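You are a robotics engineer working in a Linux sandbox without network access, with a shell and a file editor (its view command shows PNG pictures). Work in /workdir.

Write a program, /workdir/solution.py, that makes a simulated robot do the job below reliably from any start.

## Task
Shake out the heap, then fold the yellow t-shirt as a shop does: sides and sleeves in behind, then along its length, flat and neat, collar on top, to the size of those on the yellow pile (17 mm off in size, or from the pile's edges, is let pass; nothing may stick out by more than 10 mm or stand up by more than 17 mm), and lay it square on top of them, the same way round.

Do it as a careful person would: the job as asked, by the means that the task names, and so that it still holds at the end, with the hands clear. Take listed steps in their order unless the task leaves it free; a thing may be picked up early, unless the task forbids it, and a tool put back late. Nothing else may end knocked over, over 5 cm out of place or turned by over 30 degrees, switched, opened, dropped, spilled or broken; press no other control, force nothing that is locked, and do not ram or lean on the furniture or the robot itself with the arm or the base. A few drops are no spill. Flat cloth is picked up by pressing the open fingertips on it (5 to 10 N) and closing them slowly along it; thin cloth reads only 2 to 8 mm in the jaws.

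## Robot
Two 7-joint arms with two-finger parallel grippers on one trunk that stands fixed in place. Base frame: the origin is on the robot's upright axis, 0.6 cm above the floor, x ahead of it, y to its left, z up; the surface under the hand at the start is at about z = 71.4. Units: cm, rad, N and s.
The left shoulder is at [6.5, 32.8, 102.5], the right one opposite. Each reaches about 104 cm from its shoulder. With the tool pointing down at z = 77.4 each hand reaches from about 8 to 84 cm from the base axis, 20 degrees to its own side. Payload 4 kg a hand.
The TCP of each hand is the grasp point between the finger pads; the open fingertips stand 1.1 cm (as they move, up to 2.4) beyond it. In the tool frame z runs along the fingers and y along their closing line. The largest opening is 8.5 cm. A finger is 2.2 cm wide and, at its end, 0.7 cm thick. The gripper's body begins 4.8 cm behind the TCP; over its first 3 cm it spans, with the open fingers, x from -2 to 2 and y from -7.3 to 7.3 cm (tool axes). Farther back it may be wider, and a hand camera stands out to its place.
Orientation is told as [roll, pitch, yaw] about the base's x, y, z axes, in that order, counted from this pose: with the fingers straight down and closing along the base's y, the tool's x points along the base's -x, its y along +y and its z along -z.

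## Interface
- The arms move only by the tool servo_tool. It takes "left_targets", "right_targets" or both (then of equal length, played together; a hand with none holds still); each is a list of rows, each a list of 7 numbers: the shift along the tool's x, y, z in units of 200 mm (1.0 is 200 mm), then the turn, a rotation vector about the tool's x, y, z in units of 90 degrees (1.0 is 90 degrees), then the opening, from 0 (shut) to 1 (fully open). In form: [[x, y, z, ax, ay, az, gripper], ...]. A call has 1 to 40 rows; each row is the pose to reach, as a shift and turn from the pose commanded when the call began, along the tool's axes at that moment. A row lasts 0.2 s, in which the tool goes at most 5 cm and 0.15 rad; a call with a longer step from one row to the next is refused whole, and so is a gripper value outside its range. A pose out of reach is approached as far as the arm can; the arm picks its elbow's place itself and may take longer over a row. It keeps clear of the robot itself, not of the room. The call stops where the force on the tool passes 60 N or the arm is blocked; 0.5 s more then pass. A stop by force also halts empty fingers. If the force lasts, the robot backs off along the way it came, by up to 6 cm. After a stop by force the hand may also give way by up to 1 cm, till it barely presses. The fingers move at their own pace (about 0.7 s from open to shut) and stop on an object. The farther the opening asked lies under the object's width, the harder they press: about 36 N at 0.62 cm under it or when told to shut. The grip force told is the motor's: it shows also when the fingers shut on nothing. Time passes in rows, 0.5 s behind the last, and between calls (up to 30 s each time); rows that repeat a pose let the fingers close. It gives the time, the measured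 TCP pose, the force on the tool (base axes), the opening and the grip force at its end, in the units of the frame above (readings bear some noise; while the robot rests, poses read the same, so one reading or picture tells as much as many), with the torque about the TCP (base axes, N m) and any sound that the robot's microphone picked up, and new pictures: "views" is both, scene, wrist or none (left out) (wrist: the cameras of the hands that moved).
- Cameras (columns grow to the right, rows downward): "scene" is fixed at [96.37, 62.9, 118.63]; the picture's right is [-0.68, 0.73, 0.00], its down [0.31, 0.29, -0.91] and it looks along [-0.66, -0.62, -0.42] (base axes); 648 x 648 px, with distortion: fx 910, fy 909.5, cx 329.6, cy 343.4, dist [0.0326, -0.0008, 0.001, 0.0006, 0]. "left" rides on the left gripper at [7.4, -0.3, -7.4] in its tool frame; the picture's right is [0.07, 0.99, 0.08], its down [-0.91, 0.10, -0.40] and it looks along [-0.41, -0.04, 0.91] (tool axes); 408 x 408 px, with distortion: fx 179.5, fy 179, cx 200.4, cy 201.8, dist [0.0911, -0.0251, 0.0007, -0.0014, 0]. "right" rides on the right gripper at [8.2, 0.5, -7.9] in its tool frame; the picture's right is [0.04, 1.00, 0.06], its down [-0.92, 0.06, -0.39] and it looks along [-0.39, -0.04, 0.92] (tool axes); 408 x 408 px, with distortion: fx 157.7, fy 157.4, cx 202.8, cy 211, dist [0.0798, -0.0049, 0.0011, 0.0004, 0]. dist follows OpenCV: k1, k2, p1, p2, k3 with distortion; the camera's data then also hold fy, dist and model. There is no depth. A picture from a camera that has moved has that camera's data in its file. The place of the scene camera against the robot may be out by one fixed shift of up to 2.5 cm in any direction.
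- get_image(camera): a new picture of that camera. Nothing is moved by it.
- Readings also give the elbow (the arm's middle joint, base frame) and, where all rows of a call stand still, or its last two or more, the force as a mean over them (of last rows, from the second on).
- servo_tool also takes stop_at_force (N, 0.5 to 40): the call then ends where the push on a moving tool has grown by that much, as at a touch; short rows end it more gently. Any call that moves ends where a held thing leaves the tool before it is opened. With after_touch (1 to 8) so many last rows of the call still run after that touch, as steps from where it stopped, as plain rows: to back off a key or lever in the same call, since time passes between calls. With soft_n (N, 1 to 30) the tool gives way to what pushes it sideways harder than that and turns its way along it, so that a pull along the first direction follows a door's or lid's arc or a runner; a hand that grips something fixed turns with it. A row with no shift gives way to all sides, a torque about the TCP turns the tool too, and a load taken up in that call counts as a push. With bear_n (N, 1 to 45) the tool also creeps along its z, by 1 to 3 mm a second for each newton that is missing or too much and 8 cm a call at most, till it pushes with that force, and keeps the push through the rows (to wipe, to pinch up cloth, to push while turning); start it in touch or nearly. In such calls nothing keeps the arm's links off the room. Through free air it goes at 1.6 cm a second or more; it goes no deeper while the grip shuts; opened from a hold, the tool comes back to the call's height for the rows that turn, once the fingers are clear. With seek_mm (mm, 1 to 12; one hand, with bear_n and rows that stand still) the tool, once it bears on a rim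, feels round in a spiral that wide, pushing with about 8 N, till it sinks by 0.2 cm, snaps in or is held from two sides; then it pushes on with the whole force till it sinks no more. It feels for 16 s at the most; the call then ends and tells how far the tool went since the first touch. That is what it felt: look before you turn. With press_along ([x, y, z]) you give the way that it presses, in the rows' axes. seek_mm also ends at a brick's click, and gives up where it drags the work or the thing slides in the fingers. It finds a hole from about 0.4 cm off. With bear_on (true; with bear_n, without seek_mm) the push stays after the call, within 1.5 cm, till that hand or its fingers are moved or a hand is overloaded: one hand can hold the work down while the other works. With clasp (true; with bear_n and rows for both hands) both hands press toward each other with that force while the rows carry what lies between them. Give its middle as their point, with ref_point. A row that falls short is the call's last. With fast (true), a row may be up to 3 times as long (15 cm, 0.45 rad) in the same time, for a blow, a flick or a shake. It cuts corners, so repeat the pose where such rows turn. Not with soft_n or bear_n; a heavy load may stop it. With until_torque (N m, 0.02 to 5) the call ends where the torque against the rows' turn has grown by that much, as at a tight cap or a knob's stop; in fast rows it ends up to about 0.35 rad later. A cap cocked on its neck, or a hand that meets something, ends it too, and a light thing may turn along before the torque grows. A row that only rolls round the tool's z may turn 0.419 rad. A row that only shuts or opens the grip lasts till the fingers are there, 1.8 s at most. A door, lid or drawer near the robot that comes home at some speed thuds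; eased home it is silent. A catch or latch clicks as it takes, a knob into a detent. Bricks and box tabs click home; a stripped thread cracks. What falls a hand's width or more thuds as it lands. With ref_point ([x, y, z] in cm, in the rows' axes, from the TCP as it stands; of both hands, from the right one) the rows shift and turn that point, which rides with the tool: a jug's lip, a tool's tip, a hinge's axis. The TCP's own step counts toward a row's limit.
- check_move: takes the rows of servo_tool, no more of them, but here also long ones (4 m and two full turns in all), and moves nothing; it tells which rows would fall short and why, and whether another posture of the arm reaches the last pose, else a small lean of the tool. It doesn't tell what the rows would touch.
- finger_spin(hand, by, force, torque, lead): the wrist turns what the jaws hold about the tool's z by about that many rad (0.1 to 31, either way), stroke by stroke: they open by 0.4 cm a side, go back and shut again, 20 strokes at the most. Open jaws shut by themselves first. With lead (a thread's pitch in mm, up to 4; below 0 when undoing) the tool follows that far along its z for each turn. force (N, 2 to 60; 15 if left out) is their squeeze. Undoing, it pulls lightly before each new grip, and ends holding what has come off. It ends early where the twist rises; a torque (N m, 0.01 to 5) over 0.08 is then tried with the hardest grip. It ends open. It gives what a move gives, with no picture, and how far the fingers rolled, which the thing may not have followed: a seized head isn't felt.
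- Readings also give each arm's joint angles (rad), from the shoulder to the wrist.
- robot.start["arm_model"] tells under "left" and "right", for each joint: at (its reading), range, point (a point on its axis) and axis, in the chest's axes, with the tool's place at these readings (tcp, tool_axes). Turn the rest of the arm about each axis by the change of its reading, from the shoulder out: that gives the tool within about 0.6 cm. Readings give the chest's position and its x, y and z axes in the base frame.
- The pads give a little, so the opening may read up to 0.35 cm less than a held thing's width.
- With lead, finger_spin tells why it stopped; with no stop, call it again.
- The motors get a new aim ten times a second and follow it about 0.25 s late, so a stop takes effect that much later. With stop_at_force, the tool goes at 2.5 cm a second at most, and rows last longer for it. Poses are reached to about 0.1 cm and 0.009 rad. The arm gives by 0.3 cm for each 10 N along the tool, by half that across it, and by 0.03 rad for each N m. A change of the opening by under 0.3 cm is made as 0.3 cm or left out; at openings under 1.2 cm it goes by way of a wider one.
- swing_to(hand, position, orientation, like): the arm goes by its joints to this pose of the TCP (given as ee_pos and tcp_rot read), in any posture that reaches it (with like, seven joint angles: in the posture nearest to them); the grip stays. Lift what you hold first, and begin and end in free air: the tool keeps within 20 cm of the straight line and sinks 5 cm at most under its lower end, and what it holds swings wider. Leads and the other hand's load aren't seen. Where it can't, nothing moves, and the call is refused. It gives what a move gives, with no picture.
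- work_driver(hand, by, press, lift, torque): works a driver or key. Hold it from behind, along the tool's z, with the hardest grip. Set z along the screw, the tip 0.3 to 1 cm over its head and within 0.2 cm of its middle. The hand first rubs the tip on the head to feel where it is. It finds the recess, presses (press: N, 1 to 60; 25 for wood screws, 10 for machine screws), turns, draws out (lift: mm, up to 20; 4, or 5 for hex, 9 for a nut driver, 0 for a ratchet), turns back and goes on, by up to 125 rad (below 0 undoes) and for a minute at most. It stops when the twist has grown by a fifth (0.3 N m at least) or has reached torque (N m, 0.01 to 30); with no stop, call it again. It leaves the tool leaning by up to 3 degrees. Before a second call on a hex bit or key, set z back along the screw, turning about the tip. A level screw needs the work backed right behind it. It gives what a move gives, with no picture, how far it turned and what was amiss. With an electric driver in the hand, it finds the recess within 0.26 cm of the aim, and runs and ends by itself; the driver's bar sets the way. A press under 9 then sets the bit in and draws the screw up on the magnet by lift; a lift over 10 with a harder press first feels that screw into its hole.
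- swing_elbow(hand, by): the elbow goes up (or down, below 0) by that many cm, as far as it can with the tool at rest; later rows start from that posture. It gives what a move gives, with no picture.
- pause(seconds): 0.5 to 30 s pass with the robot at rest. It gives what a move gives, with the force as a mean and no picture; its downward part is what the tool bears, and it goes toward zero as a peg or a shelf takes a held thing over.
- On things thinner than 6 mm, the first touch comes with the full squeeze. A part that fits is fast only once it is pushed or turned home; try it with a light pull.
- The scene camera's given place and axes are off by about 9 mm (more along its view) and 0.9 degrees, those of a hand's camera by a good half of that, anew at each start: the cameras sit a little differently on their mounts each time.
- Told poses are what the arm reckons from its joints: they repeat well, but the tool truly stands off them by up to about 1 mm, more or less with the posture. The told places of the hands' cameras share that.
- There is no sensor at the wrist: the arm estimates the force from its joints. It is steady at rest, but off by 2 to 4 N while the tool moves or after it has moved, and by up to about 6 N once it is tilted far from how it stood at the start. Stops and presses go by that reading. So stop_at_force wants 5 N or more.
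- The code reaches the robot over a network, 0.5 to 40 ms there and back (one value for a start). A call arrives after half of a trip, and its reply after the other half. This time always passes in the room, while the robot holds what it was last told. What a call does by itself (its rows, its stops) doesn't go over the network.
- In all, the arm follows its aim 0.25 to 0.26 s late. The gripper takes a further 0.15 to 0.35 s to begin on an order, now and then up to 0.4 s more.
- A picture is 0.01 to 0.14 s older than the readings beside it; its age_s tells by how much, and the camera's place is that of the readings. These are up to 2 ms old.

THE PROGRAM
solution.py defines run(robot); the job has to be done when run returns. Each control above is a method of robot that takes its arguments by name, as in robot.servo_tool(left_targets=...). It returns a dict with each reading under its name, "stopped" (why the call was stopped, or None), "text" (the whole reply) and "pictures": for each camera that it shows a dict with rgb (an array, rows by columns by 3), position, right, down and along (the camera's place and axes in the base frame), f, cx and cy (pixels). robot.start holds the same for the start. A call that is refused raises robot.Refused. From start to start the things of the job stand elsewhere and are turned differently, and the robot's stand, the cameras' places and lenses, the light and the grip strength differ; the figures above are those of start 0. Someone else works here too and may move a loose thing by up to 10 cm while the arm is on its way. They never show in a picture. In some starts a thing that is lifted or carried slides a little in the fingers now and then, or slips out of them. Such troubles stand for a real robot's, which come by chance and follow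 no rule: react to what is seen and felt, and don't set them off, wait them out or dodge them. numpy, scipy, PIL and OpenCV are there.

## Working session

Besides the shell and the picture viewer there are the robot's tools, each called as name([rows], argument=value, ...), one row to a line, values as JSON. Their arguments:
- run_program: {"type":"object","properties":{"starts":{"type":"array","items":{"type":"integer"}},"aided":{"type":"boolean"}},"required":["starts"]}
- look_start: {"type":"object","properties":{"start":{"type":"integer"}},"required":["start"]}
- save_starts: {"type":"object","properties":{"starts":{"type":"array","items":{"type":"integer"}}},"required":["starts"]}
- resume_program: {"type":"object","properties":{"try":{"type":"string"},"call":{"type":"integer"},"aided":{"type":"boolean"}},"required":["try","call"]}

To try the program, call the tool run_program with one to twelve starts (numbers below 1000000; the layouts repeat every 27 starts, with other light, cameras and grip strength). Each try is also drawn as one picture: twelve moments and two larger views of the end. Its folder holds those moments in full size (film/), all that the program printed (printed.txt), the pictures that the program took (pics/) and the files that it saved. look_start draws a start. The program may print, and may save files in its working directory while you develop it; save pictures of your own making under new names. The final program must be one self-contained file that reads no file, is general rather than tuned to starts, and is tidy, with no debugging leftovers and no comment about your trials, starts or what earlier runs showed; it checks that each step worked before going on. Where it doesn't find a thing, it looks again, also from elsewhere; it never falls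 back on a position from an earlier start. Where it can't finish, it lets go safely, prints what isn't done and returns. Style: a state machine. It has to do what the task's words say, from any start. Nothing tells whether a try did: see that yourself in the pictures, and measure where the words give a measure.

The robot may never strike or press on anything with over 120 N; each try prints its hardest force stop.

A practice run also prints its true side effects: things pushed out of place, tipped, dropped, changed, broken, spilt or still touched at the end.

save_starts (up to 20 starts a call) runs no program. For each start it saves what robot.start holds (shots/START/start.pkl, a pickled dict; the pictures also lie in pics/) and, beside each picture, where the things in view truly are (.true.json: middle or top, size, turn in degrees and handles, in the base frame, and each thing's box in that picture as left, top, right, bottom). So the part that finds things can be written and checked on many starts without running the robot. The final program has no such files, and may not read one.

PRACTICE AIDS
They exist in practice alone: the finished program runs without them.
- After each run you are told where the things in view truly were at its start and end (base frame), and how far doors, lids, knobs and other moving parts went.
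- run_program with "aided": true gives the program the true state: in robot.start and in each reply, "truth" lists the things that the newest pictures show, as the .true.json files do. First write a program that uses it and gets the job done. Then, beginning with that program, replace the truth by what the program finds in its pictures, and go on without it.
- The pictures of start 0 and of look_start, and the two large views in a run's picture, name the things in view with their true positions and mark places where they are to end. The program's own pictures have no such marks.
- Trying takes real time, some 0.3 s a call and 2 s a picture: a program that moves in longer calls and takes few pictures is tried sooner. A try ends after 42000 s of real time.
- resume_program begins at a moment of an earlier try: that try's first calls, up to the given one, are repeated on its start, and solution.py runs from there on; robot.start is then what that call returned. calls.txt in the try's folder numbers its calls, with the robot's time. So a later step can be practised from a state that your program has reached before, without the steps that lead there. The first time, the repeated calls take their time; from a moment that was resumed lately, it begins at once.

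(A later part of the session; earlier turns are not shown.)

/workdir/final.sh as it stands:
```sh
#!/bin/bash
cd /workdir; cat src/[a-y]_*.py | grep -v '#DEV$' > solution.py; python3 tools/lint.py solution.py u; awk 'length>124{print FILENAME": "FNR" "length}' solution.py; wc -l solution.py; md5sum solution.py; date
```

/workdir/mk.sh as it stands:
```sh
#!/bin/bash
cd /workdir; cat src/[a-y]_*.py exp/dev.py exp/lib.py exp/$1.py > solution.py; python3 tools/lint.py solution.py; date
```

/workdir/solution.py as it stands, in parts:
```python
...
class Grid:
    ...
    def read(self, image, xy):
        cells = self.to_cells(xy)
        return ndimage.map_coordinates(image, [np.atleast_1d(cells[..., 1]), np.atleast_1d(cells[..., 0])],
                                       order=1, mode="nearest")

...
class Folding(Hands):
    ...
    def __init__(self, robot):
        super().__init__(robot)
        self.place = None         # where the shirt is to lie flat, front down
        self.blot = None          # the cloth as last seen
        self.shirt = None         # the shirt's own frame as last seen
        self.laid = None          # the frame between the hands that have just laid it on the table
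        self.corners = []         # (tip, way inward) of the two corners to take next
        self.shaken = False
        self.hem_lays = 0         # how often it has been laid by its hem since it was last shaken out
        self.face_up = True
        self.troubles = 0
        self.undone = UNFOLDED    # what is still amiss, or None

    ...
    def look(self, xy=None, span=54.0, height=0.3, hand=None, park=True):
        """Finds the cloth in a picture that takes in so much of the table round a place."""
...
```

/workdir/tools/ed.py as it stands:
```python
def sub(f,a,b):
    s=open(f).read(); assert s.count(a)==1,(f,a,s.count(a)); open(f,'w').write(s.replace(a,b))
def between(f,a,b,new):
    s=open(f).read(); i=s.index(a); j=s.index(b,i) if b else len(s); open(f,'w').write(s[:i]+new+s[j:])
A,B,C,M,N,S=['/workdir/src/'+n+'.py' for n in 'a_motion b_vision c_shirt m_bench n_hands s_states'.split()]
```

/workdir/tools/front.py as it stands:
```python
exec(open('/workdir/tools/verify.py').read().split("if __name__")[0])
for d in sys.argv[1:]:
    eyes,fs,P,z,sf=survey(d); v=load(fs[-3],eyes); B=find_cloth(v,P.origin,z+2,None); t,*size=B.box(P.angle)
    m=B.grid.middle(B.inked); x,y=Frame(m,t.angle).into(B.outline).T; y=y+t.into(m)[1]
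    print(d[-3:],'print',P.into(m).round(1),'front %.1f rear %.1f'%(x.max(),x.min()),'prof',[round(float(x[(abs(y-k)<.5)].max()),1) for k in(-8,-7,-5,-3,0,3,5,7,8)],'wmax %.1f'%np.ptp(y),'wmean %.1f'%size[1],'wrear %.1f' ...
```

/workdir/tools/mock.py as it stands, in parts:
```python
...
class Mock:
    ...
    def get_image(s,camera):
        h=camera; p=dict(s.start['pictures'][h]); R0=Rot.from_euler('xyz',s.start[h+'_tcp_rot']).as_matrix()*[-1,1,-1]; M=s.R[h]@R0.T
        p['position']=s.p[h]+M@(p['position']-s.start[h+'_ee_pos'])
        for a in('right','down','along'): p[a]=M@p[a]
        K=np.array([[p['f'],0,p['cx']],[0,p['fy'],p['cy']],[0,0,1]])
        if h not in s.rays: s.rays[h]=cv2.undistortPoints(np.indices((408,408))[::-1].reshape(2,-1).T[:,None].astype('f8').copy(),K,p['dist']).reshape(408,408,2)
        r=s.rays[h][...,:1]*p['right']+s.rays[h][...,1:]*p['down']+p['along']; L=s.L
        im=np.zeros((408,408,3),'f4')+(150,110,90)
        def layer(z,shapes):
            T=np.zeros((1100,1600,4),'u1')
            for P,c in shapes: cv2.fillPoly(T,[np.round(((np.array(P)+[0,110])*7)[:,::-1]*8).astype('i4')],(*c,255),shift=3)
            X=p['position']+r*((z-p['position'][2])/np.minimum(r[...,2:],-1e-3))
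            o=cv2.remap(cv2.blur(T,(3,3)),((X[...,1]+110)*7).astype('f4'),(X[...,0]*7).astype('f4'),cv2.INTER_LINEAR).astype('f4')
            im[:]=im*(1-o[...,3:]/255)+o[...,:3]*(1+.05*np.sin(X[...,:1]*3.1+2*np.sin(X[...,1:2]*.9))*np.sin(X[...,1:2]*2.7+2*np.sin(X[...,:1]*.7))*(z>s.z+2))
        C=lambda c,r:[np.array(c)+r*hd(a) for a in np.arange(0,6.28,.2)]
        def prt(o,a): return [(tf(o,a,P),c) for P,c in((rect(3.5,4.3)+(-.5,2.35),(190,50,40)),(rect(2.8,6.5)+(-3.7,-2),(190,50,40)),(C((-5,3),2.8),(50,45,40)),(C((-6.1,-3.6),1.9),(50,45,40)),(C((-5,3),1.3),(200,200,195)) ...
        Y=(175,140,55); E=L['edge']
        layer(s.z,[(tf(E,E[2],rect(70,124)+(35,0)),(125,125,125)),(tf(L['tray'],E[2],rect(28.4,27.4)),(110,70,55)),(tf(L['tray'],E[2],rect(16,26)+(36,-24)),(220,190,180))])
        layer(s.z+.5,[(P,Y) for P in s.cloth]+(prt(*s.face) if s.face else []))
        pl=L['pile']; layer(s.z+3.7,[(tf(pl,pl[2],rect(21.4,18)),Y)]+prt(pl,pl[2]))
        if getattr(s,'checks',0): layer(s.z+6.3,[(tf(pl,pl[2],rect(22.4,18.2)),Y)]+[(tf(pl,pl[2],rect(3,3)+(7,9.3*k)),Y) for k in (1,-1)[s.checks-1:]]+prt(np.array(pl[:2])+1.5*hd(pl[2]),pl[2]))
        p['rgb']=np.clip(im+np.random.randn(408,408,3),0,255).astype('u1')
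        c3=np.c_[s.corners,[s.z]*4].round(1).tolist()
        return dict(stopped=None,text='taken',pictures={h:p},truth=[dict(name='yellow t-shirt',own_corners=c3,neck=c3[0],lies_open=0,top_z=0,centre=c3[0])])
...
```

```bash
cd /workdir && md5sum solution.py && for s in 0 5 12 15 20 21; do echo == $s; grep -E "cm, .* over|^RESULT" /tmp/mock/$s/log.txt | tail -2 | cut -c1-230; done
```

```text
1ac081f8cc8c7608a9c2d873f850df46  solution.py
== 0
         23.1 x 18.6 cm, 2.1 over the pile's edges, sticks out by 0.1, stands up by 0.0
RESULT [-2.02  1.89] -0.1471961515790534 23.073420654965265 18.576806746370444 2.1201067671270266 0.1233070126982323 HEIGHT 6.252193456855139 6.252193456855139 69.28000000000002 [-4.17  2.5 ] [(-8, -7.5, 11.3), (-4, -7.5, 11.2), (
== 5
         22.9 x 18.4 cm, 0.1 over the pile's edges, sticks out by 0.2, stands up by 0.0
RESULT [-0.09 -0.07] 0.053751233369265225 22.91443207436237 18.409106619610306 0.09934239196874373 0.15254789579276995 HEIGHT 6.22930093213418 6.22930093213418 69.72000000000001 [-2.23  0.58] [(-8, -9.4, 9.2), (-4, -9.4, 9.2), (0,
== 12
         22.9 x 18.4 cm, 2.6 over the pile's edges, sticks out by 0.2, stands up by 0.0
RESULT [-2.56  1.5 ] -0.4266093079355855 22.87037823153844 18.38977609871007 2.5936355575153307 0.14372113658383512 HEIGHT 6.25340113510093 6.25340113510093 69.36000000000001 [-4.75  2.12] [(-8, -7.7, 10.8), (-4, -7.7, 10.8), (0, 
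== 15
         22.9 x 18.4 cm, 2.1 over the pile's edges, sticks out by 0.1, stands up by 0.0
RESULT [-2.09  1.46] -0.07462605235363828 22.89944195247376 18.3657893369274 2.0811667615461236 0.13049132442127487 HEIGHT 6.250512122061608 6.250512122061608 69.36000000000001 [-4.23  1.99] [(-8, -7.8, 10.7), (-4, -7.8, 10.8), (0
== 20
         22.8 x 18.3 cm, 2.3 over the pile's edges, sticks out by 0.1, stands up by 0.1
RESULT [-2.31  1.25] 0.21314432907560335 22.826718633573318 18.341768984247658 2.2673925832741677 0.11790166690340165 HEIGHT 6.228963457234201 6.3289634572342095 69.52000000000001 [-4.47  1.83] [(-8, -8.0, 10.5), (-4, -8.0, 10.5),
== 21
         22.8 x 18.4 cm, 2.3 over the pile's edges, sticks out by 0.1, stands up by 0.1
RESULT [-2.38  1.53] 0.25740671288968886 22.848879019471703 18.400800122692395 2.337300796759708 0.11372288793777052 HEIGHT 6.240339284118818 6.340339284118826 70.04000000000002 [-4.55  2.04] [(-8, -7.8, 10.8), (-4, -7.8, 10.8), (
```

```bash
cd /workdir && for s in 0 5 12; do echo == $s; grep -E "PILE MOVED|STATE (check|take_back|stack)" /tmp/mock/$s/log.txt | cut -c1-22 | tr '\n' ';'; echo; done
cat > /tmp/e.py <<'E'
exec(open('tools/ed.py').read())
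sub(S,'''        blot = None
        with suppress(Trouble):
            blot = self.look()
        if not blot or blot.area < 100:
            return self.check
''','''        blot, pile = None, self.pile
        with suppress(Trouble):
            blot = self.look()
        if not blot or blot.area < 100:
            self.pile = pile      # a print that showed there may be the shirt's own
            return self.check
''')
s=open('tools/mock.py').read()
a="if getattr(s,'checks',0): layer("; assert a in s
open('tools/mock.py','w').write(s.replace(a,"if getattr(s,'last',0) in('check','take_back','finish'): layer("))
E
python3 /tmp/e.py && ./mk.sh f2 && OMP_NUM_THREADS=1 python3 tools/mock.py 0 2 5 12 15 20 21 25; ./final.sh; awk 'length>120{print FNR": "length}' solution.py
```

```text
== 0
STATE stack 162;STATE check 187;STATE take_back 196;PILE MOVED 2.786504362;STATE check 214;STATE take_back 223;STATE check 241;
== 5
STATE stack 160;STATE check 185;STATE take_back 194;STATE check 212;STATE take_back 221;STATE check 239;
== 12
STATE stack 159;STATE check 185;STATE take_back 194;PILE MOVED 3.100238670;STATE check 212;STATE take_back 221;STATE check 239;
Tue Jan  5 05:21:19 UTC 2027
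0 t=343 cpu=17 finish 26          the shirt didn't lie neatly on the pile          the shirt didn't lie neatly on the pile DONE True
2 t=351 cpu=15 finish 26          the shirt didn't lie neatly on the pile          the shirt didn't lie neatly on the pile DONE True
5 t=331 cpu=16 finish 26          the shirt didn't lie neatly on the pile          the shirt didn't lie neatly on the pile DONE True
12 t=340 cpu=15 finish 26          the shirt didn't lie neatly on the pile          the shirt didn't lie neatly on the pile DONE True
15 t=328 cpu=15 finish 26          the shirt didn't lie neatly on the pile          the shirt didn't lie neatly on the pile DONE True
20 t=347 cpu=15 finish 26          the shirt didn't lie neatly on the pile          the shirt didn't lie neatly on the pile DONE True
21 t=341 cpu=15 finish 26          the shirt didn't lie neatly on the pile          the shirt didn't lie neatly on the pile DONE True
25 t=331 cpu=16 finish 26          the shirt didn't lie neatly on the pile          the shirt didn't lie neatly on the pile DONE True
unused ARMPIT
unused CUFF
unused LEAN_Y
unused NECK
unused SHOULDER
unused X
1656 solution.py
2cbbdcaa314fb1cd97bdcbd3539bc8bb  solution.py
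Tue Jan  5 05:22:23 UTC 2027
```

```bash
cd /workdir && rm -rf old/v25 && cp -r src old/v25 && cp solution.py old/solution_030.py && md5sum solution.py
```

```text
2cbbdcaa314fb1cd97bdcbd3539bc8bb  solution.py
```

run_program(starts=[174,175,176,177,178,179,180,181,182,183,184,185])

```text
start 174: the program ran to its end; ended at 1488 s after 642 calls; force stops 0; side effects: none; picture: runs/030_start174/film.png
truly, at the start (base frame, cm): yellow t-shirt middle [58.4, 43.5, 74.6], its own corners (two of the hem, then the upper outer ends) [[54.9, 47.9, 72.3], [54.7, 51.7, 72.3], [63.3, 50.0, 75.4], [63.1, 47.1, 72.2]], the middle of its top edge [61.0, 40.0, 77.7], 22% lying open; welcome tray middle [47.6, 75.7, 73.3], turned -78.0 degrees; brandy flask middle [68.4, 70.6, 77.0], turned -46.0 degrees; brandy flask middle [66.0, 81.3, 77.0], turned -78.0 degrees; brandy flask middle [77.5, 74.9, 77.0], turned -94.0 degrees; brandy flask middle [65.0, 89.1, 77.0], turned -63.0 degrees
truly, at the end (base frame, cm): yellow t-shirt middle [72.6, 3.0, 77.5], its own corners (two of the hem, then the upper outer ends) [[83.5, 4.4, 76.8], [78.9, -7.8, 77.0], [78.5, 2.0, 78.0], [75.7, -2.2, 76.8]], the middle of its top edge [83.1, -0.4, 76.4], 28% lying open; welcome tray middle [47.6, 75.7, 73.3], turned -78.0 degrees
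    0 s: survey
   82 s: sort_out
   85 s: pick_up
   98 s: shake_out
  147 s: spread
  170 s: sort_out
  175 s: lift_by_hem
  208 s: sort_out
  213 s: lift_by_hem
  242 s: change_corners
  256 s: lift_by_hem
  287 s: sort_out
  291 s: fold_first_side
  317 s: fold_second_side
  344 s: fold_length
  371 s: stack
  407 s: check
         22.8 x 17.8 cm, 0.2 over the pile's edges, sticks out by 0.6, stands up by 1.4
  415 s: take_back
         the shirt didn't lie neatly on the pile
  423 s: recover
  433 s: sort_out
  435 s: pick_up
  448 s: shake_out
  500 s: spread
  522 s: sort_out
  526 s: lift_by_tips
  540 s: spread
  562 s: sort_out
  567 s: lift_by_hem
  595 s: change_corners
  607 s: lift_by_hem
  640 s: sort_out
  644 s: fold_first_side
  670 s: fold_second_side
  698 s: fold_length
  718 s: stack
  758 s: check
         22.6 x 17.1 cm, 0.5 over the pile's edges, sticks out by 0.6, stands up by 0.6
  766 s: take_back
         the shirt didn't lie neatly on the pile
  774 s: recover
  784 s: sort_out
  787 s: pick_up
  798 s: shake_out
  853 s: spread
  875 s: sort_out
  879 s: lift_by_tips
  894 s: spread
  916 s: sort_out
  922 s: lift_by_hem
  953 s: sort_out
  957 s: fold_first_side
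  984 s: fold_second_side
 1012 s: fold_length
 1035 s: stack
 1070 s: check
         22.6 x 18.9 cm, 1.4 over the pile's edges, sticks out by 0.6, stands up by 1.1
 1078 s: take_back
         the shirt didn't lie neatly on the pile
 1087 s: recover
 1098 s: sort_out
 1100 s: pick_up
 1108 s: shake_out
 1153 s: spread
 1176 s: sort_out
 1180 s: lift_by_tips
 1195 s: spread
 1216 s: sort_out
 1222 s: lift_by_hem
 1252 s: sort_out
 1257 s: lift_by_hem
 1287 s: change_corners
 1308 s: lift_by_hem
 1339 s: sort_out
 1344 s: fold_first_side
 1370 s: fold_second_side
 1402 s: fold_length
 1437 s: stack
 1476 s: check
         22.3 x 18.3 cm, 0.4 over the pile's edges, sticks out by 0.6, stands up by 0.7
 1484 s: finish
Done: the shirt lies folded on the pile.

start 175: the program ran to its end; ended at 534 s after 251 calls; force stops 0; side effects: none; picture: runs/030_start175/film.png
truly, at the start (base frame, cm): yellow t-shirt middle [63.0, 27.7, 75.0], its own corners (two of the hem, then the upper outer ends) [[60.6, 26.3, 72.2], [57.8, 31.5, 72.3], [58.5, 35.8, 73.2], [67.6, 28.5, 72.2]], the middle of its top edge [66.2, 29.0, 79.7], 20% lying open; folded yellow t-shirt middle [66.5, -6.1, 75.2], turned -59.0 degrees; folded yellow t-shirt middle [66.1, -6.1, 73.1], turned -62.0 degrees
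truly, at the end (base frame, cm): yellow t-shirt middle [65.5, -6.4, 77.5], its own corners (two of the hem, then the upper outer ends) [[71.4, 1.5, 77.2], [75.7, -6.4, 77.0], [67.2, -0.8, 78.3], [69.6, -7.8, 77.7]], the middle of its top edge [75.2, 0.2, 76.4], 28% lying open; welcome tray middle [53.9, 72.3, 73.3], turned -89.0 degrees
    0 s: survey
   80 s: sort_out
   84 s: pick_up
   92 s: shake_out
  142 s: spread
  166 s: sort_out
  170 s: lift_by_tips
  196 s: spread
  217 s: sort_out
  222 s: lift_by_hem
  257 s: sort_out
  262 s: lift_by_hem
  294 s: sort_out
  298 s: pick_up
  306 s: shake_out
  354 s: spread
  375 s: sort_out
  379 s: lift_by_hem
  411 s: sort_out
  416 s: fold_first_side
  444 s: fold_second_side
  469 s: fold_length
  490 s: stack
  522 s: check
         23.2 x 18.1 cm, 0.3 over the pile's edges, sticks out by 0.6, stands up by 0.9
  532 s: finish
Done: the shirt lies folded on the pile.

start 176: the program ran to its end; ended at 740 s after 320 calls; force stops 0; side effects: none; picture: runs/030_start176/film.png
truly, at the start (base frame, cm): yellow t-shirt middle [64.9, 28.2, 73.6], its own corners (two of the hem, then the upper outer ends) [[69.1, 31.9, 71.3], [65.3, 30.2, 71.4], [57.7, 34.9, 71.2], [71.5, 20.2, 71.2]], the middle of its top edge [55.0, 26.7, 71.7], 25% lying open; welcome tray middle [56.3, 68.4, 72.3], turned -87.0 degrees; folded yellow t-shirt middle [67.9, -8.0, 74.2], turned -101.0 degrees; brandy flask middle [75.5, 63.2, 76.0], turned -86.0 degrees; folded yellow t-shirt middle [67.7, -7.7, 72.1], turned -104.0 degrees; brandy flask middle [75.0, 70.0, 76.0], turned -86.0 degrees
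truly, at the end (base frame, cm): yellow t-shirt middle [67.3, -7.7, 76.6], its own corners (two of the hem, then the upper outer ends) [[75.8, -5.2, 75.8], [74.2, -12.2, 76.1], [73.9, -7.8, 76.7], [74.7, -2.2, 76.5]], the middle of its top edge [78.6, -9.3, 75.4], 28% lying open; welcome tray middle [56.3, 68.4, 72.3], turned -87.0 degrees
    0 s: survey
   76 s: sort_out
   80 s: pick_up
   88 s: shake_out
  140 s: spread
  160 s: sort_out
  165 s: lift_by_tips
  187 s: spread
  210 s: sort_out
  215 s: pick_up
  223 s: shake_out
  274 s: spread
  297 s: sort_out
  302 s: lift_by_hem
  360 s: change_corners
  364 s: lift_by_hem
  399 s: sort_out
  404 s: pick_up
  417 s: shake_out
  471 s: spread
  493 s: sort_out
  498 s: lift_by_hem
  528 s: sort_out
  533 s: lift_by_hem
  562 s: change_corners
  576 s: lift_by_hem
  609 s: sort_out
  614 s: fold_first_side
  640 s: fold_second_side
  669 s: fold_length
  694 s: stack
  728 s: check
         23.4 x 17.5 cm, 0.4 over the pile's edges, sticks out by 0.5, stands up by 1.1
  738 s: finish
Done: the shirt lies folded on the pile.

start 177: the program ran to its end; ended at 515 s after 253 calls; force stops 0; side effects: none; picture: runs/030_start177/film.png
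truly, at the start (base frame, cm): yellow t-shirt middle [52.2, 41.7, 74.7], its own corners (two of the hem, then the upper outer ends) [[47.3, 37.4, 72.5], [44.2, 43.8, 72.6], [47.9, 53.3, 73.1], [51.3, 40.2, 72.5]], the middle of its top edge [56.6, 47.2, 75.0], 24% lying open; welcome tray middle [42.7, 74.5, 73.6], turned -76.0 degrees; brandy flask middle [64.7, 74.9, 77.3], turned -59.0 degrees; brandy flask middle [60.6, 81.8, 77.3], turned -76.0 degrees; brandy flask middle [70.2, 78.4, 77.3], turned -44.0 degrees; embroidered towel middle [80.1, 57.8, 74.9], its own corners [[74.2, 58.7, 72.5], [82.7, 48.0, 72.5], [89.9, 54.2, 72.5], [67.7, 67.5, 72.6]], 20% lying open; brandy flask middle [71.9, 84.3, 77.3], turned -28.0 degrees; brandy flask middle [57.8, 92.5, 77.3], turned -34.0 degrees
truly, at the end (base frame, cm): yellow t-shirt middle [70.5, 6.3, 77.8], its own corners (two of the hem, then the upper outer ends) [[80.1, 10.4, 77.5], [79.2, -2.1, 77.5], [73.8, 9.8, 78.4], [76.4, 10.2, 78.8]], the middle of its top edge [81.6, 5.0, 76.8], 29% lying open; welcome tray middle [42.7, 74.5, 73.6], turned -76.0 degrees
    0 s: survey
   75 s: sort_out
   79 s: pick_up
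   91 s: shake_out
  144 s: spread
  168 s: sort_out
  173 s: pick_up
  186 s: shake_out
  235 s: spread
  257 s: sort_out
  262 s: pick_up
  271 s: shake_out
  319 s: spread
  341 s: sort_out
  345 s: lift_by_hem
  372 s: sort_out
  377 s: fold_first_side
  402 s: fold_second_side
  430 s: fold_length
  465 s: stack
  504 s: check
         23.1 x 18.9 cm, 0.5 over the pile's edges, sticks out by 0.3, stands up by 0.7
  511 s: finish
Done: the shirt lies folded on the pile.

start 178: the program ran to its end; ended at 419 s after 187 calls; force stops 0; side effects: none; picture: runs/030_start178/film.png
truly, at the start (base frame, cm): yellow t-shirt middle [64.6, 18.1, 75.3], its own corners (two of the hem, then the upper outer ends) [[56.9, 12.7, 72.8], [64.5, 17.0, 75.7], [68.1, 6.9, 72.7], [60.5, 25.8, 72.7]], the middle of its top edge [73.9, 14.8, 73.2], 20% lying open; welcome tray middle [64.3, 59.0, 73.8], turned -87.0 degrees; folded yellow t-shirt middle [58.0, -27.9, 75.7], turned -101.0 degrees; folded yellow t-shirt middle [57.8, -28.1, 73.6], turned -104.0 degrees
truly, at the end (base frame, cm): yellow t-shirt middle [57.4, -27.9, 78.1], its own corners (two of the hem, then the upper outer ends) [[67.2, -24.0, 77.7], [66.2, -33.0, 77.3], [62.3, -29.6, 78.4], [60.4, -31.2, 78.2]], the middle of its top edge [68.7, -29.9, 76.9], 28% lying open; folded yellow t-shirt middle [57.9, -27.9, 75.7], turned -101.0 degrees; welcome tray middle [64.3, 59.0, 73.8], turned -87.0 degrees; folded yellow t-shirt middle [57.8, -28.1, 73.6], turned -104.0 degrees
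    0 s: survey
   78 s: sort_out
   82 s: pick_up
   95 s: shake_out
  149 s: spread
  169 s: sort_out
  172 s: lift_by_hem
  202 s: sort_out
  206 s: lift_by_hem
  242 s: change_corners
  246 s: lift_by_hem
  286 s: sort_out
  290 s: fold_first_side
  317 s: fold_second_side
  342 s: fold_length
  373 s: stack
  410 s: check
         23.1 x 18.4 cm, 0.8 over the pile's edges, sticks out by 0.6, stands up by 0.5
  417 s: finish
Done: the shirt lies folded on the pile.

start 179: the program ran to its end; ended at 369 s after 181 calls; force stops 0; side effects: none; picture: runs/030_start179/film.png
truly, at the start (base frame, cm): yellow t-shirt middle [59.0, 24.7, 75.6], its own corners (two of the hem, then the upper outer ends) [[71.9, 26.4, 72.8], [57.6, 22.8, 72.8], [53.6, 25.2, 72.8], [58.5, 17.2, 72.8]], the middle of its top edge [52.9, 20.3, 72.9], 22% lying open; folded yellow t-shirt middle [70.1, -13.3, 75.8], turned -77.0 degrees; welcome tray middle [55.8, 68.7, 73.9], turned -91.0 degrees; folded yellow t-shirt middle [70.0, -12.5, 73.7], turned -79.0 degrees
truly, at the end (base frame, cm): yellow t-shirt middle [69.5, -13.4, 78.2], its own corners (two of the hem, then the upper outer ends) [[77.0, -5.5, 78.1], [80.1, -16.7, 77.5], [72.4, -7.3, 79.3], [72.3, -15.8, 77.7]], the middle of its top edge [80.5, -10.7, 77.0], 28% lying open; welcome tray middle [55.8, 68.7, 73.9], turned -91.0 degrees
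    0 s: survey
   79 s: sort_out
   83 s: pick_up
   92 s: shake_out
  144 s: spread
  166 s: sort_out
  170 s: lift_by_tips
  185 s: spread
  205 s: sort_out
  209 s: lift_by_hem
  240 s: sort_out
  244 s: fold_first_side
  272 s: fold_second_side
  300 s: fold_length
  325 s: stack
  357 s: check
         23.3 x 18.6 cm, 1.0 over the pile's edges, sticks out by 0.7, stands up by 1.2
  366 s: finish
Done: the shirt lies folded on the pile.

start 180: the program ran to its end; ended at 512 s after 249 calls; force stops 0; side effects: none; picture: runs/030_start180/film.png
truly, at the start (base frame, cm): yellow t-shirt middle [55.5, 39.9, 75.6], its own corners (two of the hem, then the upper outer ends) [[48.4, 39.8, 74.2], [51.5, 38.5, 72.8], [60.0, 29.1, 72.8], [49.0, 39.1, 72.8]], the middle of its top edge [59.1, 38.4, 73.1], 20% lying open; folded yellow t-shirt middle [63.6, -1.1, 75.8], turned -66.0 degrees; folded yellow t-shirt middle [63.3, -0.2, 73.7], turned -68.0 degrees; welcome tray middle [46.3, 72.6, 73.9], turned -77.0 degrees
truly, at the end (base frame, cm): yellow t-shirt middle [62.6, -1.2, 78.1], its own corners (two of the hem, then the upper outer ends) [[69.2, 7.0, 77.4], [73.5, -0.5, 78.0], [69.3, -1.4, 78.4], [63.7, 8.5, 79.2]], the middle of its top edge [72.4, 2.7, 77.0], 27% lying open; welcome tray middle [46.3, 72.6, 73.9], turned -77.0 degrees
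    0 s: survey
   78 s: sort_out
   82 s: pick_up
   88 s: shake_out
  139 s: spread
         the cloth slipped out of a hand
  152 s: recover
  163 s: sort_out
  165 s: pick_up
  176 s: shake_out
  221 s: spread
  243 s: sort_out
  248 s: lift_by_tips
  262 s: spread
  281 s: sort_out
  287 s: lift_by_hem
  314 s: sort_out
  319 s: lift_by_hem
  348 s: change_corners
  360 s: lift_by_hem
  391 s: sort_out
  395 s: fold_first_side
  416 s: fold_second_side
  441 s: fold_length
  466 s: stack
  500 s: check
         22.5 x 18.0 cm, 0.6 over the pile's edges, sticks out by 0.7, stands up by 0.9
  510 s: finish
Done: the shirt lies folded on the pile.

start 181: the program ran to its end; ended at 595 s after 265 calls; force stops 0; side effects: none; picture: runs/030_start181/film.png
truly, at the start (base frame, cm): yellow t-shirt middle [68.6, 20.6, 74.6], its own corners (two of the hem, then the upper outer ends) [[65.1, 23.0, 72.3], [68.5, 28.4, 72.4], [76.6, 27.6, 73.3], [70.9, 18.7, 72.3]], the middle of its top edge [71.0, 19.8, 77.6], 22% lying open; welcome tray middle [67.7, 54.8, 73.4], turned -98.0 degrees; folded yellow t-shirt middle [62.7, -18.7, 75.3], turned -99.0 degrees; folded yellow t-shirt middle [62.6, -18.5, 73.2], turned -101.0 degrees; brandy flask middle [87.2, 50.4, 77.1], turned -143.0 degrees
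truly, at the end (base frame, cm): yellow t-shirt middle [61.1, -18.9, 77.6], its own corners (two of the hem, then the upper outer ends) [[71.5, -15.6, 76.8], [69.2, -25.2, 77.9], [65.3, -14.7, 77.9], [63.1, -22.9, 77.2]], the middle of its top edge [72.1, -21.8, 76.9], 27% lying open; folded yellow t-shirt middle [62.7, -18.7, 75.3], turned -99.0 degrees; welcome tray middle [67.7, 54.8, 73.4], turned -98.0 degrees
    0 s: survey
   77 s: sort_out
   80 s: pick_up
   92 s: shake_out
  143 s: spread
  163 s: sort_out
  167 s: lift_by_tips
  181 s: spread
  201 s: sort_out
  205 s: lift_by_hem
  237 s: sort_out
  242 s: lift_by_hem
  273 s: change_corners
  286 s: lift_by_hem
  322 s: sort_out
  327 s: lift_by_hem
  360 s: sort_out
  364 s: lift_by_tips
  378 s: spread
  399 s: sort_out
  403 s: lift_by_tips
  418 s: spread
  437 s: sort_out
  442 s: lift_by_hem
  474 s: sort_out
  478 s: fold_first_side
  502 s: fold_second_side
  530 s: fold_length
  553 s: stack
  585 s: check
         22.9 x 18.6 cm, 1.2 over the pile's edges, sticks out by 0.5, stands up by 0.7
  593 s: finish
Done: the shirt lies folded on the pile.

start 182: the program ran to its end; ended at 742 s after 321 calls; force stops 0; side effects: none; picture: runs/030_start182/film.png
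truly, at the start (base frame, cm): yellow t-shirt middle [56.5, 42.8, 74.6], its own corners (two of the hem, then the upper outer ends) [[46.8, 41.7, 72.3], [48.9, 47.0, 72.9], [53.9, 48.9, 72.2], [61.7, 33.8, 72.2]], the middle of its top edge [59.0, 46.3, 72.9], 24% lying open; welcome tray middle [42.8, 77.1, 73.3], turned -76.0 degrees; folded yellow t-shirt middle [70.1, 4.8, 75.3], turned -98.0 degrees
truly, at the end (base frame, cm): yellow t-shirt middle [68.8, 5.2, 78.0], its own corners (two of the hem, then the upper outer ends) [[77.7, 3.1, 77.3], [78.3, -2.4, 77.4], [73.0, 9.2, 78.6], [68.6, 0.9, 77.6]], the middle of its top edge [79.2, 3.8, 76.7], 25% lying open; welcome tray middle [42.8, 77.1, 73.3], turned -76.0 degrees
    0 s: survey
   76 s: sort_out
   79 s: pick_up
   86 s: shake_out
  135 s: spread
  159 s: sort_out
  164 s: pick_up
  177 s: shake_out
  230 s: spread
  250 s: sort_out
  254 s: lift_by_tips
  269 s: spread
  290 s: sort_out
  296 s: lift_by_hem
  326 s: sort_out
  332 s: lift_by_hem
  332 s: pick_up
         a hand didn't get to its place
  355 s: recover
  356 s: sort_out
  370 s: lift_by_hem
  370 s: pick_up
  400 s: shake_out
  452 s: spread
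  474 s: sort_out
  478 s: lift_by_hem
  522 s: sort_out
  527 s: lift_by_hem
  554 s: change_corners
  568 s: lift_by_hem
  610 s: sort_out
  614 s: fold_first_side
  640 s: fold_second_side
  669 s: fold_length
  695 s: stack
  728 s: check
         22.6 x 17.4 cm, 0.8 over the pile's edges, sticks out by 0.4, stands up by 1.0
  738 s: finish
Done: the shirt lies folded on the pile.

start 183: the program ran to its end; ended at 322 s after 162 calls; force stops 0; side effects: none; picture: runs/030_start183/film.png
truly, at the start (base frame, cm): yellow t-shirt middle [64.5, 31.1, 74.9], its own corners (two of the hem, then the upper outer ends) [[67.8, 33.0, 71.8], [65.5, 38.1, 71.7], [59.3, 30.9, 71.7], [68.7, 23.2, 72.3]], the middle of its top edge [67.8, 23.2, 71.9], 18% lying open; welcome tray middle [47.6, 74.2, 72.8], turned -78.0 degrees; brandy flask middle [67.9, 69.3, 76.5], turned -106.0 degrees; brandy flask middle [67.4, 78.9, 76.5], turned -47.0 degrees; folded yellow t-shirt middle [73.3, 3.5, 74.7], turned -105.0 degrees
truly, at the end (base frame, cm): yellow t-shirt middle [72.5, 3.7, 77.0], its own corners (two of the hem, then the upper outer ends) [[82.2, 3.0, 76.7], [79.2, -5.7, 76.7], [77.8, 7.2, 77.5], [75.1, -2.2, 76.8]], the middle of its top edge [83.2, 0.7, 75.9], 28% lying open; welcome tray middle [47.6, 74.2, 72.8], turned -78.0 degrees
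    0 s: survey
   79 s: sort_out
   82 s: pick_up
   91 s: shake_out
  138 s: spread
  161 s: sort_out
  166 s: lift_by_hem
  194 s: sort_out
  199 s: fold_first_side
  222 s: fold_second_side
  247 s: fold_length
  272 s: stack
  308 s: check
         22.4 x 18.3 cm, 0.6 over the pile's edges, sticks out by 0.6, stands up by 0.6
  318 s: finish
Done: the shirt lies folded on the pile.

start 184: the program ran to its end; ended at 455 s after 222 calls; force stops 0; side effects: none; picture: runs/030_start184/film.png
truly, at the start (base frame, cm): yellow t-shirt middle [54.9, 18.4, 74.2], its own corners (two of the hem, then the upper outer ends) [[69.0, 19.1, 71.6], [56.6, 18.3, 71.6], [51.1, 17.8, 71.5], [55.9, 12.0, 71.5]], the middle of its top edge [48.0, 12.6, 71.8], 25% lying open; welcome tray middle [54.3, 59.1, 72.6], turned -90.0 degrees; brandy flask middle [77.5, 54.0, 76.3], turned -70.0 degrees; brandy flask middle [76.6, 62.6, 76.3], turned -107.0 degrees; brandy flask middle [72.9, 74.0, 76.3], turned -138.0 degrees; brandy flask middle [83.5, 62.5, 76.3], turned -89.0 degrees; folded yellow t-shirt middle [57.9, -18.8, 74.6], turned -84.0 degrees; brandy flask middle [86.0, 56.7, 76.3], turned -85.0 degrees; folded yellow t-shirt middle [57.9, -18.1, 72.4], turned -86.0 degrees; brandy flask middle [81.7, 72.6, 76.3], turned -88.0 degrees
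truly, at the end (base frame, cm): yellow t-shirt middle [57.0, -18.8, 76.9], its own corners (two of the hem, then the upper outer ends) [[63.5, -15.7, 76.6], [67.5, -21.7, 76.6], [59.8, -16.9, 77.1], [63.6, -17.5, 77.5]], the middle of its top edge [68.4, -18.8, 75.8], 28% lying open; welcome tray middle [54.3, 59.1, 72.6], turned -90.0 degrees; folded yellow t-shirt middle [57.9, -18.8, 74.6], turned -84.0 degrees; folded yellow t-shirt middle [57.9, -18.1, 72.4], turned -86.0 degrees
    0 s: survey
   78 s: sort_out
   82 s: pick_up
   90 s: shake_out
  141 s: spread
  162 s: sort_out
  166 s: lift_by_tips
  180 s: spread
  203 s: sort_out
  208 s: lift_by_tips
  223 s: spread
  244 s: sort_out
  249 s: lift_by_tips
  263 s: spread
  283 s: sort_out
  288 s: lift_by_hem
  317 s: sort_out
  321 s: fold_first_side
  346 s: fold_second_side
  377 s: fold_length
  411 s: stack
  443 s: check
         23.6 x 18.2 cm, 0.6 over the pile's edges, sticks out by 0.5, stands up by 1.0
  453 s: finish
Done: the shirt lies folded on the pile.

start 185: the program ran to its end; ended at 655 s after 305 calls; force stops 0; side effects: none; picture: runs/030_start185/film.png
truly, at the start (base frame, cm): yellow t-shirt middle [61.5, 16.7, 75.1], its own corners (two of the hem, then the upper outer ends) [[63.0, 23.8, 72.0], [63.0, 20.3, 72.0], [60.5, 15.1, 72.0], [51.9, 21.6, 72.0]], the middle of its top edge [64.2, 10.3, 72.0], 20% lying open; welcome tray middle [70.7, 53.9, 73.1], turned -104.0 degrees; folded yellow t-shirt middle [55.0, -28.4, 75.0], turned -100.0 degrees; folded yellow t-shirt middle [54.9, -28.1, 72.9], turned -102.0 degrees; brandy flask middle [91.0, 50.1, 76.8], turned -101.0 degrees
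truly, at the end (base frame, cm): yellow t-shirt middle [53.8, -28.5, 77.4], its own corners (two of the hem, then the upper outer ends) [[62.8, -28.3, 77.6], [62.3, -35.6, 78.0], [59.0, -25.8, 78.0], [59.2, -28.2, 77.1]], the middle of its top edge [64.5, -29.1, 76.8], 27% lying open; folded yellow t-shirt middle [55.0, -28.4, 75.0], turned -100.0 degrees; folded yellow t-shirt middle [54.9, -28.1, 72.9], turned -102.0 degrees; welcome tray middle [70.7, 53.9, 73.1], turned -104.0 degrees
    0 s: survey
   75 s: sort_out
   80 s: pick_up
   90 s: shake_out
  141 s: spread
  160 s: sort_out
  164 s: pick_up
  179 s: shake_out
  222 s: spread
  242 s: sort_out
  246 s: pick_up
  256 s: shake_out
  305 s: spread
  326 s: sort_out
  330 s: lift_by_tips
  340 s: spread
  360 s: sort_out
  366 s: lift_by_tips
  380 s: spread
  401 s: sort_out
  406 s: lift_by_hem
  437 s: sort_out
  442 s: lift_by_hem
  475 s: change_corners
  497 s: lift_by_hem
  531 s: sort_out
  535 s: fold_first_side
  564 s: fold_second_side
  592 s: fold_length
  612 s: stack
  644 s: check
         22.8 x 18.0 cm, 0.8 over the pile's edges, sticks out by 0.6, stands up by 0.6
  653 s: finish
Done: the shirt lies folded on the pile.
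```

```bash
cd /workdir && python3 tools/verify.py runs/030_start17[4-9] && cp view/a.png view/b.png && python3 tools/verify.py runs/030_start18? && python3 tools/front.py runs/030_* && python3 tools/creases.py runs/030_*
```

```text
start174 pile 21.6x17.6 shirt 22.4x18.3 off [ 0.1 -0.1] turn 1.2
start175 pile 22.3x17.3 shirt 23.1x18.1 off [0.1 0. ] turn -0.6
start176 pile 21.9x17.6 shirt 23.4x17.5 off [ 0.2 -0. ] turn -0.6
start177 pile 22.1x17.8 shirt 23.1x19.0 off [0.4 0. ] turn -1.3
start178 pile 22.1x17.7 shirt 23.1x18.4 off [0.4 0.1] turn 2.9
start179 pile 21.2x17.8 shirt 23.4x18.6 off [0.4 0.1] turn 1.5
start180 pile 21.5x17.7 shirt 22.6x18.0 off [-0.4  0.2] turn 2.5
start181 pile 21.8x17.7 shirt 22.9x18.6 off [-0.6 -0.6] turn -3.4
start182 pile 22.1x18.1 shirt 22.6x17.4 off [-0.7  0.3] turn -1.4
start183 pile 21.8x17.6 shirt 22.4x18.3 off [-0.  -0.1] turn -2.2
start184 pile 22.2x17.9 shirt 23.6x18.3 off [ 0.  -0.3] turn -0.7
start185 pile 22.0x17.8 shirt 22.8x18.0 off [-0.7 -0.4] turn -3.3
174 print [-2.2  0.7] front 13.5 rear -8.9 prof [12.5, 12.9, 13.5, 12.7, 12.5, 12.6, 13.2, 12.3, 11.9] wmax 19.5 wmean 18.3 wrear 16.6
175 print [-2.4  1.2] front 14.0 rear -9.1 prof [12.4, 12.7, 13.8, 13.5, 13.1, 13.1, 13.4, 13.7, 12.9] wmax 19.2 wmean 18.1 wrear 16.9
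176 print [-1.2  0.2] front 13.1 rear -10.3 prof [11.5, 12.1, 12.9, 12.9, 12.0, 11.9, 12.2, 11.9, 11.6] wmax 18.3 wmean 17.5 wrear 16.6
177 print [-2.4  0.8] front 14.4 rear -8.8 prof [13.6, 13.7, 14.4, 13.4, 13.3, 13.1, 13.8, 13.0, 12.7] wmax 19.5 wmean 19.0 wrear 17.8
178 print [-2.5 -0. ] front 14.4 rear -8.7 prof [13.2, 13.7, 14.3, 13.4, 13.3, 13.6, 14.2, 12.9, 12.5] wmax 19.5 wmean 18.4 wrear 16.8
179 print [-2.6 -0. ] front 14.7 rear -8.8 prof [13.8, 13.9, 14.7, 13.5, 13.3, 13.2, 14.1, 12.9, 12.5] wmax 19.7 wmean 18.6 wrear 17.0
180 print [-2.7  0.1] front 13.6 rear -9.0 prof [12.0, 12.7, 13.2, 13.0, 12.3, 13.3, 13.4, 12.5, 11.3] wmax 19.3 wmean 18.0 wrear 16.3
181 print [-3.3  0.1] front 14.3 rear -8.7 prof [13.2, 13.6, 14.2, 13.9, 13.3, 13.4, 14.2, 13.1, 12.9] wmax 19.6 wmean 18.6 wrear 17.2
182 print [-3.8  1.3] front 14.5 rear -8.1 prof [13.2, 13.3, 14.0, 13.5, 13.1, 13.3, 14.5, 13.9, 13.5] wmax 17.9 wmean 17.4 wrear 16.9
183 print [-2.7  1. ] front 13.9 rear -8.5 prof [12.9, 13.2, 13.9, 13.1, 13.0, 12.9, 13.7, 12.9, 12.6] wmax 19.4 wmean 18.3 wrear 16.3
184 print [-2.6 -0. ] front 14.4 rear -9.2 prof [13.2, 14.0, 14.1, 13.3, 13.2, 13.9, 14.1, 13.1, 13.0] wmax 19.2 wmean 18.3 wrear 16.8
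185 print [-3.6  0.5] front 14.4 rear -8.4 prof [12.9, 13.3, 13.9, 14.4, 13.5, 13.4, 13.6, 14.1, 13.5] wmax 19.0 wmean 18.0 wrear 16.4
174 291 cuff [35.5 19.2] got [-0.5  0.8] moved [1.  0.2] | cuff [ 36.  -18.8] width [ 0.3 -1.4] first [-0.4  1.4] wmax 16.7
174 644 cuff [35.4 21.1] got [ 0.2 -0.3] moved [0.2 0.5] | cuff [ 36.7 -20.2] width [ 0.3 -1. ] first [-0.1 -0.1] wmax 17.4
174 957 cuff [32.9 22.1] got [-0.4 -0.3] moved [0.5 0.7] | cuff [ 35.2 -18.1] width [ 1.1 -0.3] first [-0.5  1.6] wmax 17.9
174 1344 cuff [34.3 21.9] got [-0.   0.2] moved [0.5 0.6] | cuff [ 33.3 -23.6] width [-0.1 -0.3] first [ 0.3 -0.5] wmax 17.7
175 416 cuff [33.4 24.4] got [0.7 0.3] moved [-0.4  0.1] | cuff [ 32.9 -23.7] width [-0.   0.1] first [-0.2  0.3] wmax 17.9
176 614 cuff [34.7 20.9] got [ 0.2 -0.4] moved [-0.5  0.4] | cuff [ 36.6 -19.2] width [ 1.8 -0.9] first [-0.3 -0.1] wmax 17.8
177 377 cuff [32.7 23.9] got [-0.9  0.1] moved [0.1 0.4] | cuff [ 36.6 -18.8] width [1.5 0.4] first [ 0.  -0.3] wmax 18.2
178 290 cuff [34.9 21.4] got [-1.2 -0.1] moved [-0.3  0.3] | cuff [ 33.  -23.7] width [ 1.2 -0.2] first [-0.  -0.1] wmax 18.4
179 244 cuff [32.5 24.9] got [-1.3 -0.2] moved [0.5 0.1] | cuff [ 31.7 -23.9] width [0.5 0.6] first [ 1.6 -1. ] wmax 18.5
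180 395 cuff [34.6 21.2] got [-1.  -0.8] moved [0.7 0.5] | cuff [ 36.2 -18.9] width [-0.2 -0.5] first [ 0.1 -0.5] wmax 17.8
181 478 cuff [31.8 23.9] got [-0.8 -0.1] moved [-0.2  0.9] | cuff [ 31.7 -25.1] width [ 0.7 -0.1] first [0.5 0.2] wmax 18.0
182 614 cuff [34.5 23.8] got [ 0.4 -0.6] moved [ 0.  -0.5] | cuff [ 33.4 -23.7] width [ 0.5 -0.8] first [-0.5  0.7] wmax 17.4
183 199 cuff [33.2 24.6] got [0.  0.3] moved [0.1 0.6] | cuff [ 32.8 -24.4] width [0.1 0.1] first [-0.3 -0.1] wmax 18.1
184 321 cuff [31.2 24.8] got [-0.1 -0.7] moved [0.3 0.5] | cuff [ 36.1 -21.2] width [0.5 0.8] first [-0.4 -0.5] wmax 18.4
185 535 cuff [32.3 24.3] got [-0.3  0.3] moved [-0.4  0.7] | cuff [ 36.3 -20.4] width [0.5 0.1] first [-0.6 -0.1] wmax 18.2
```

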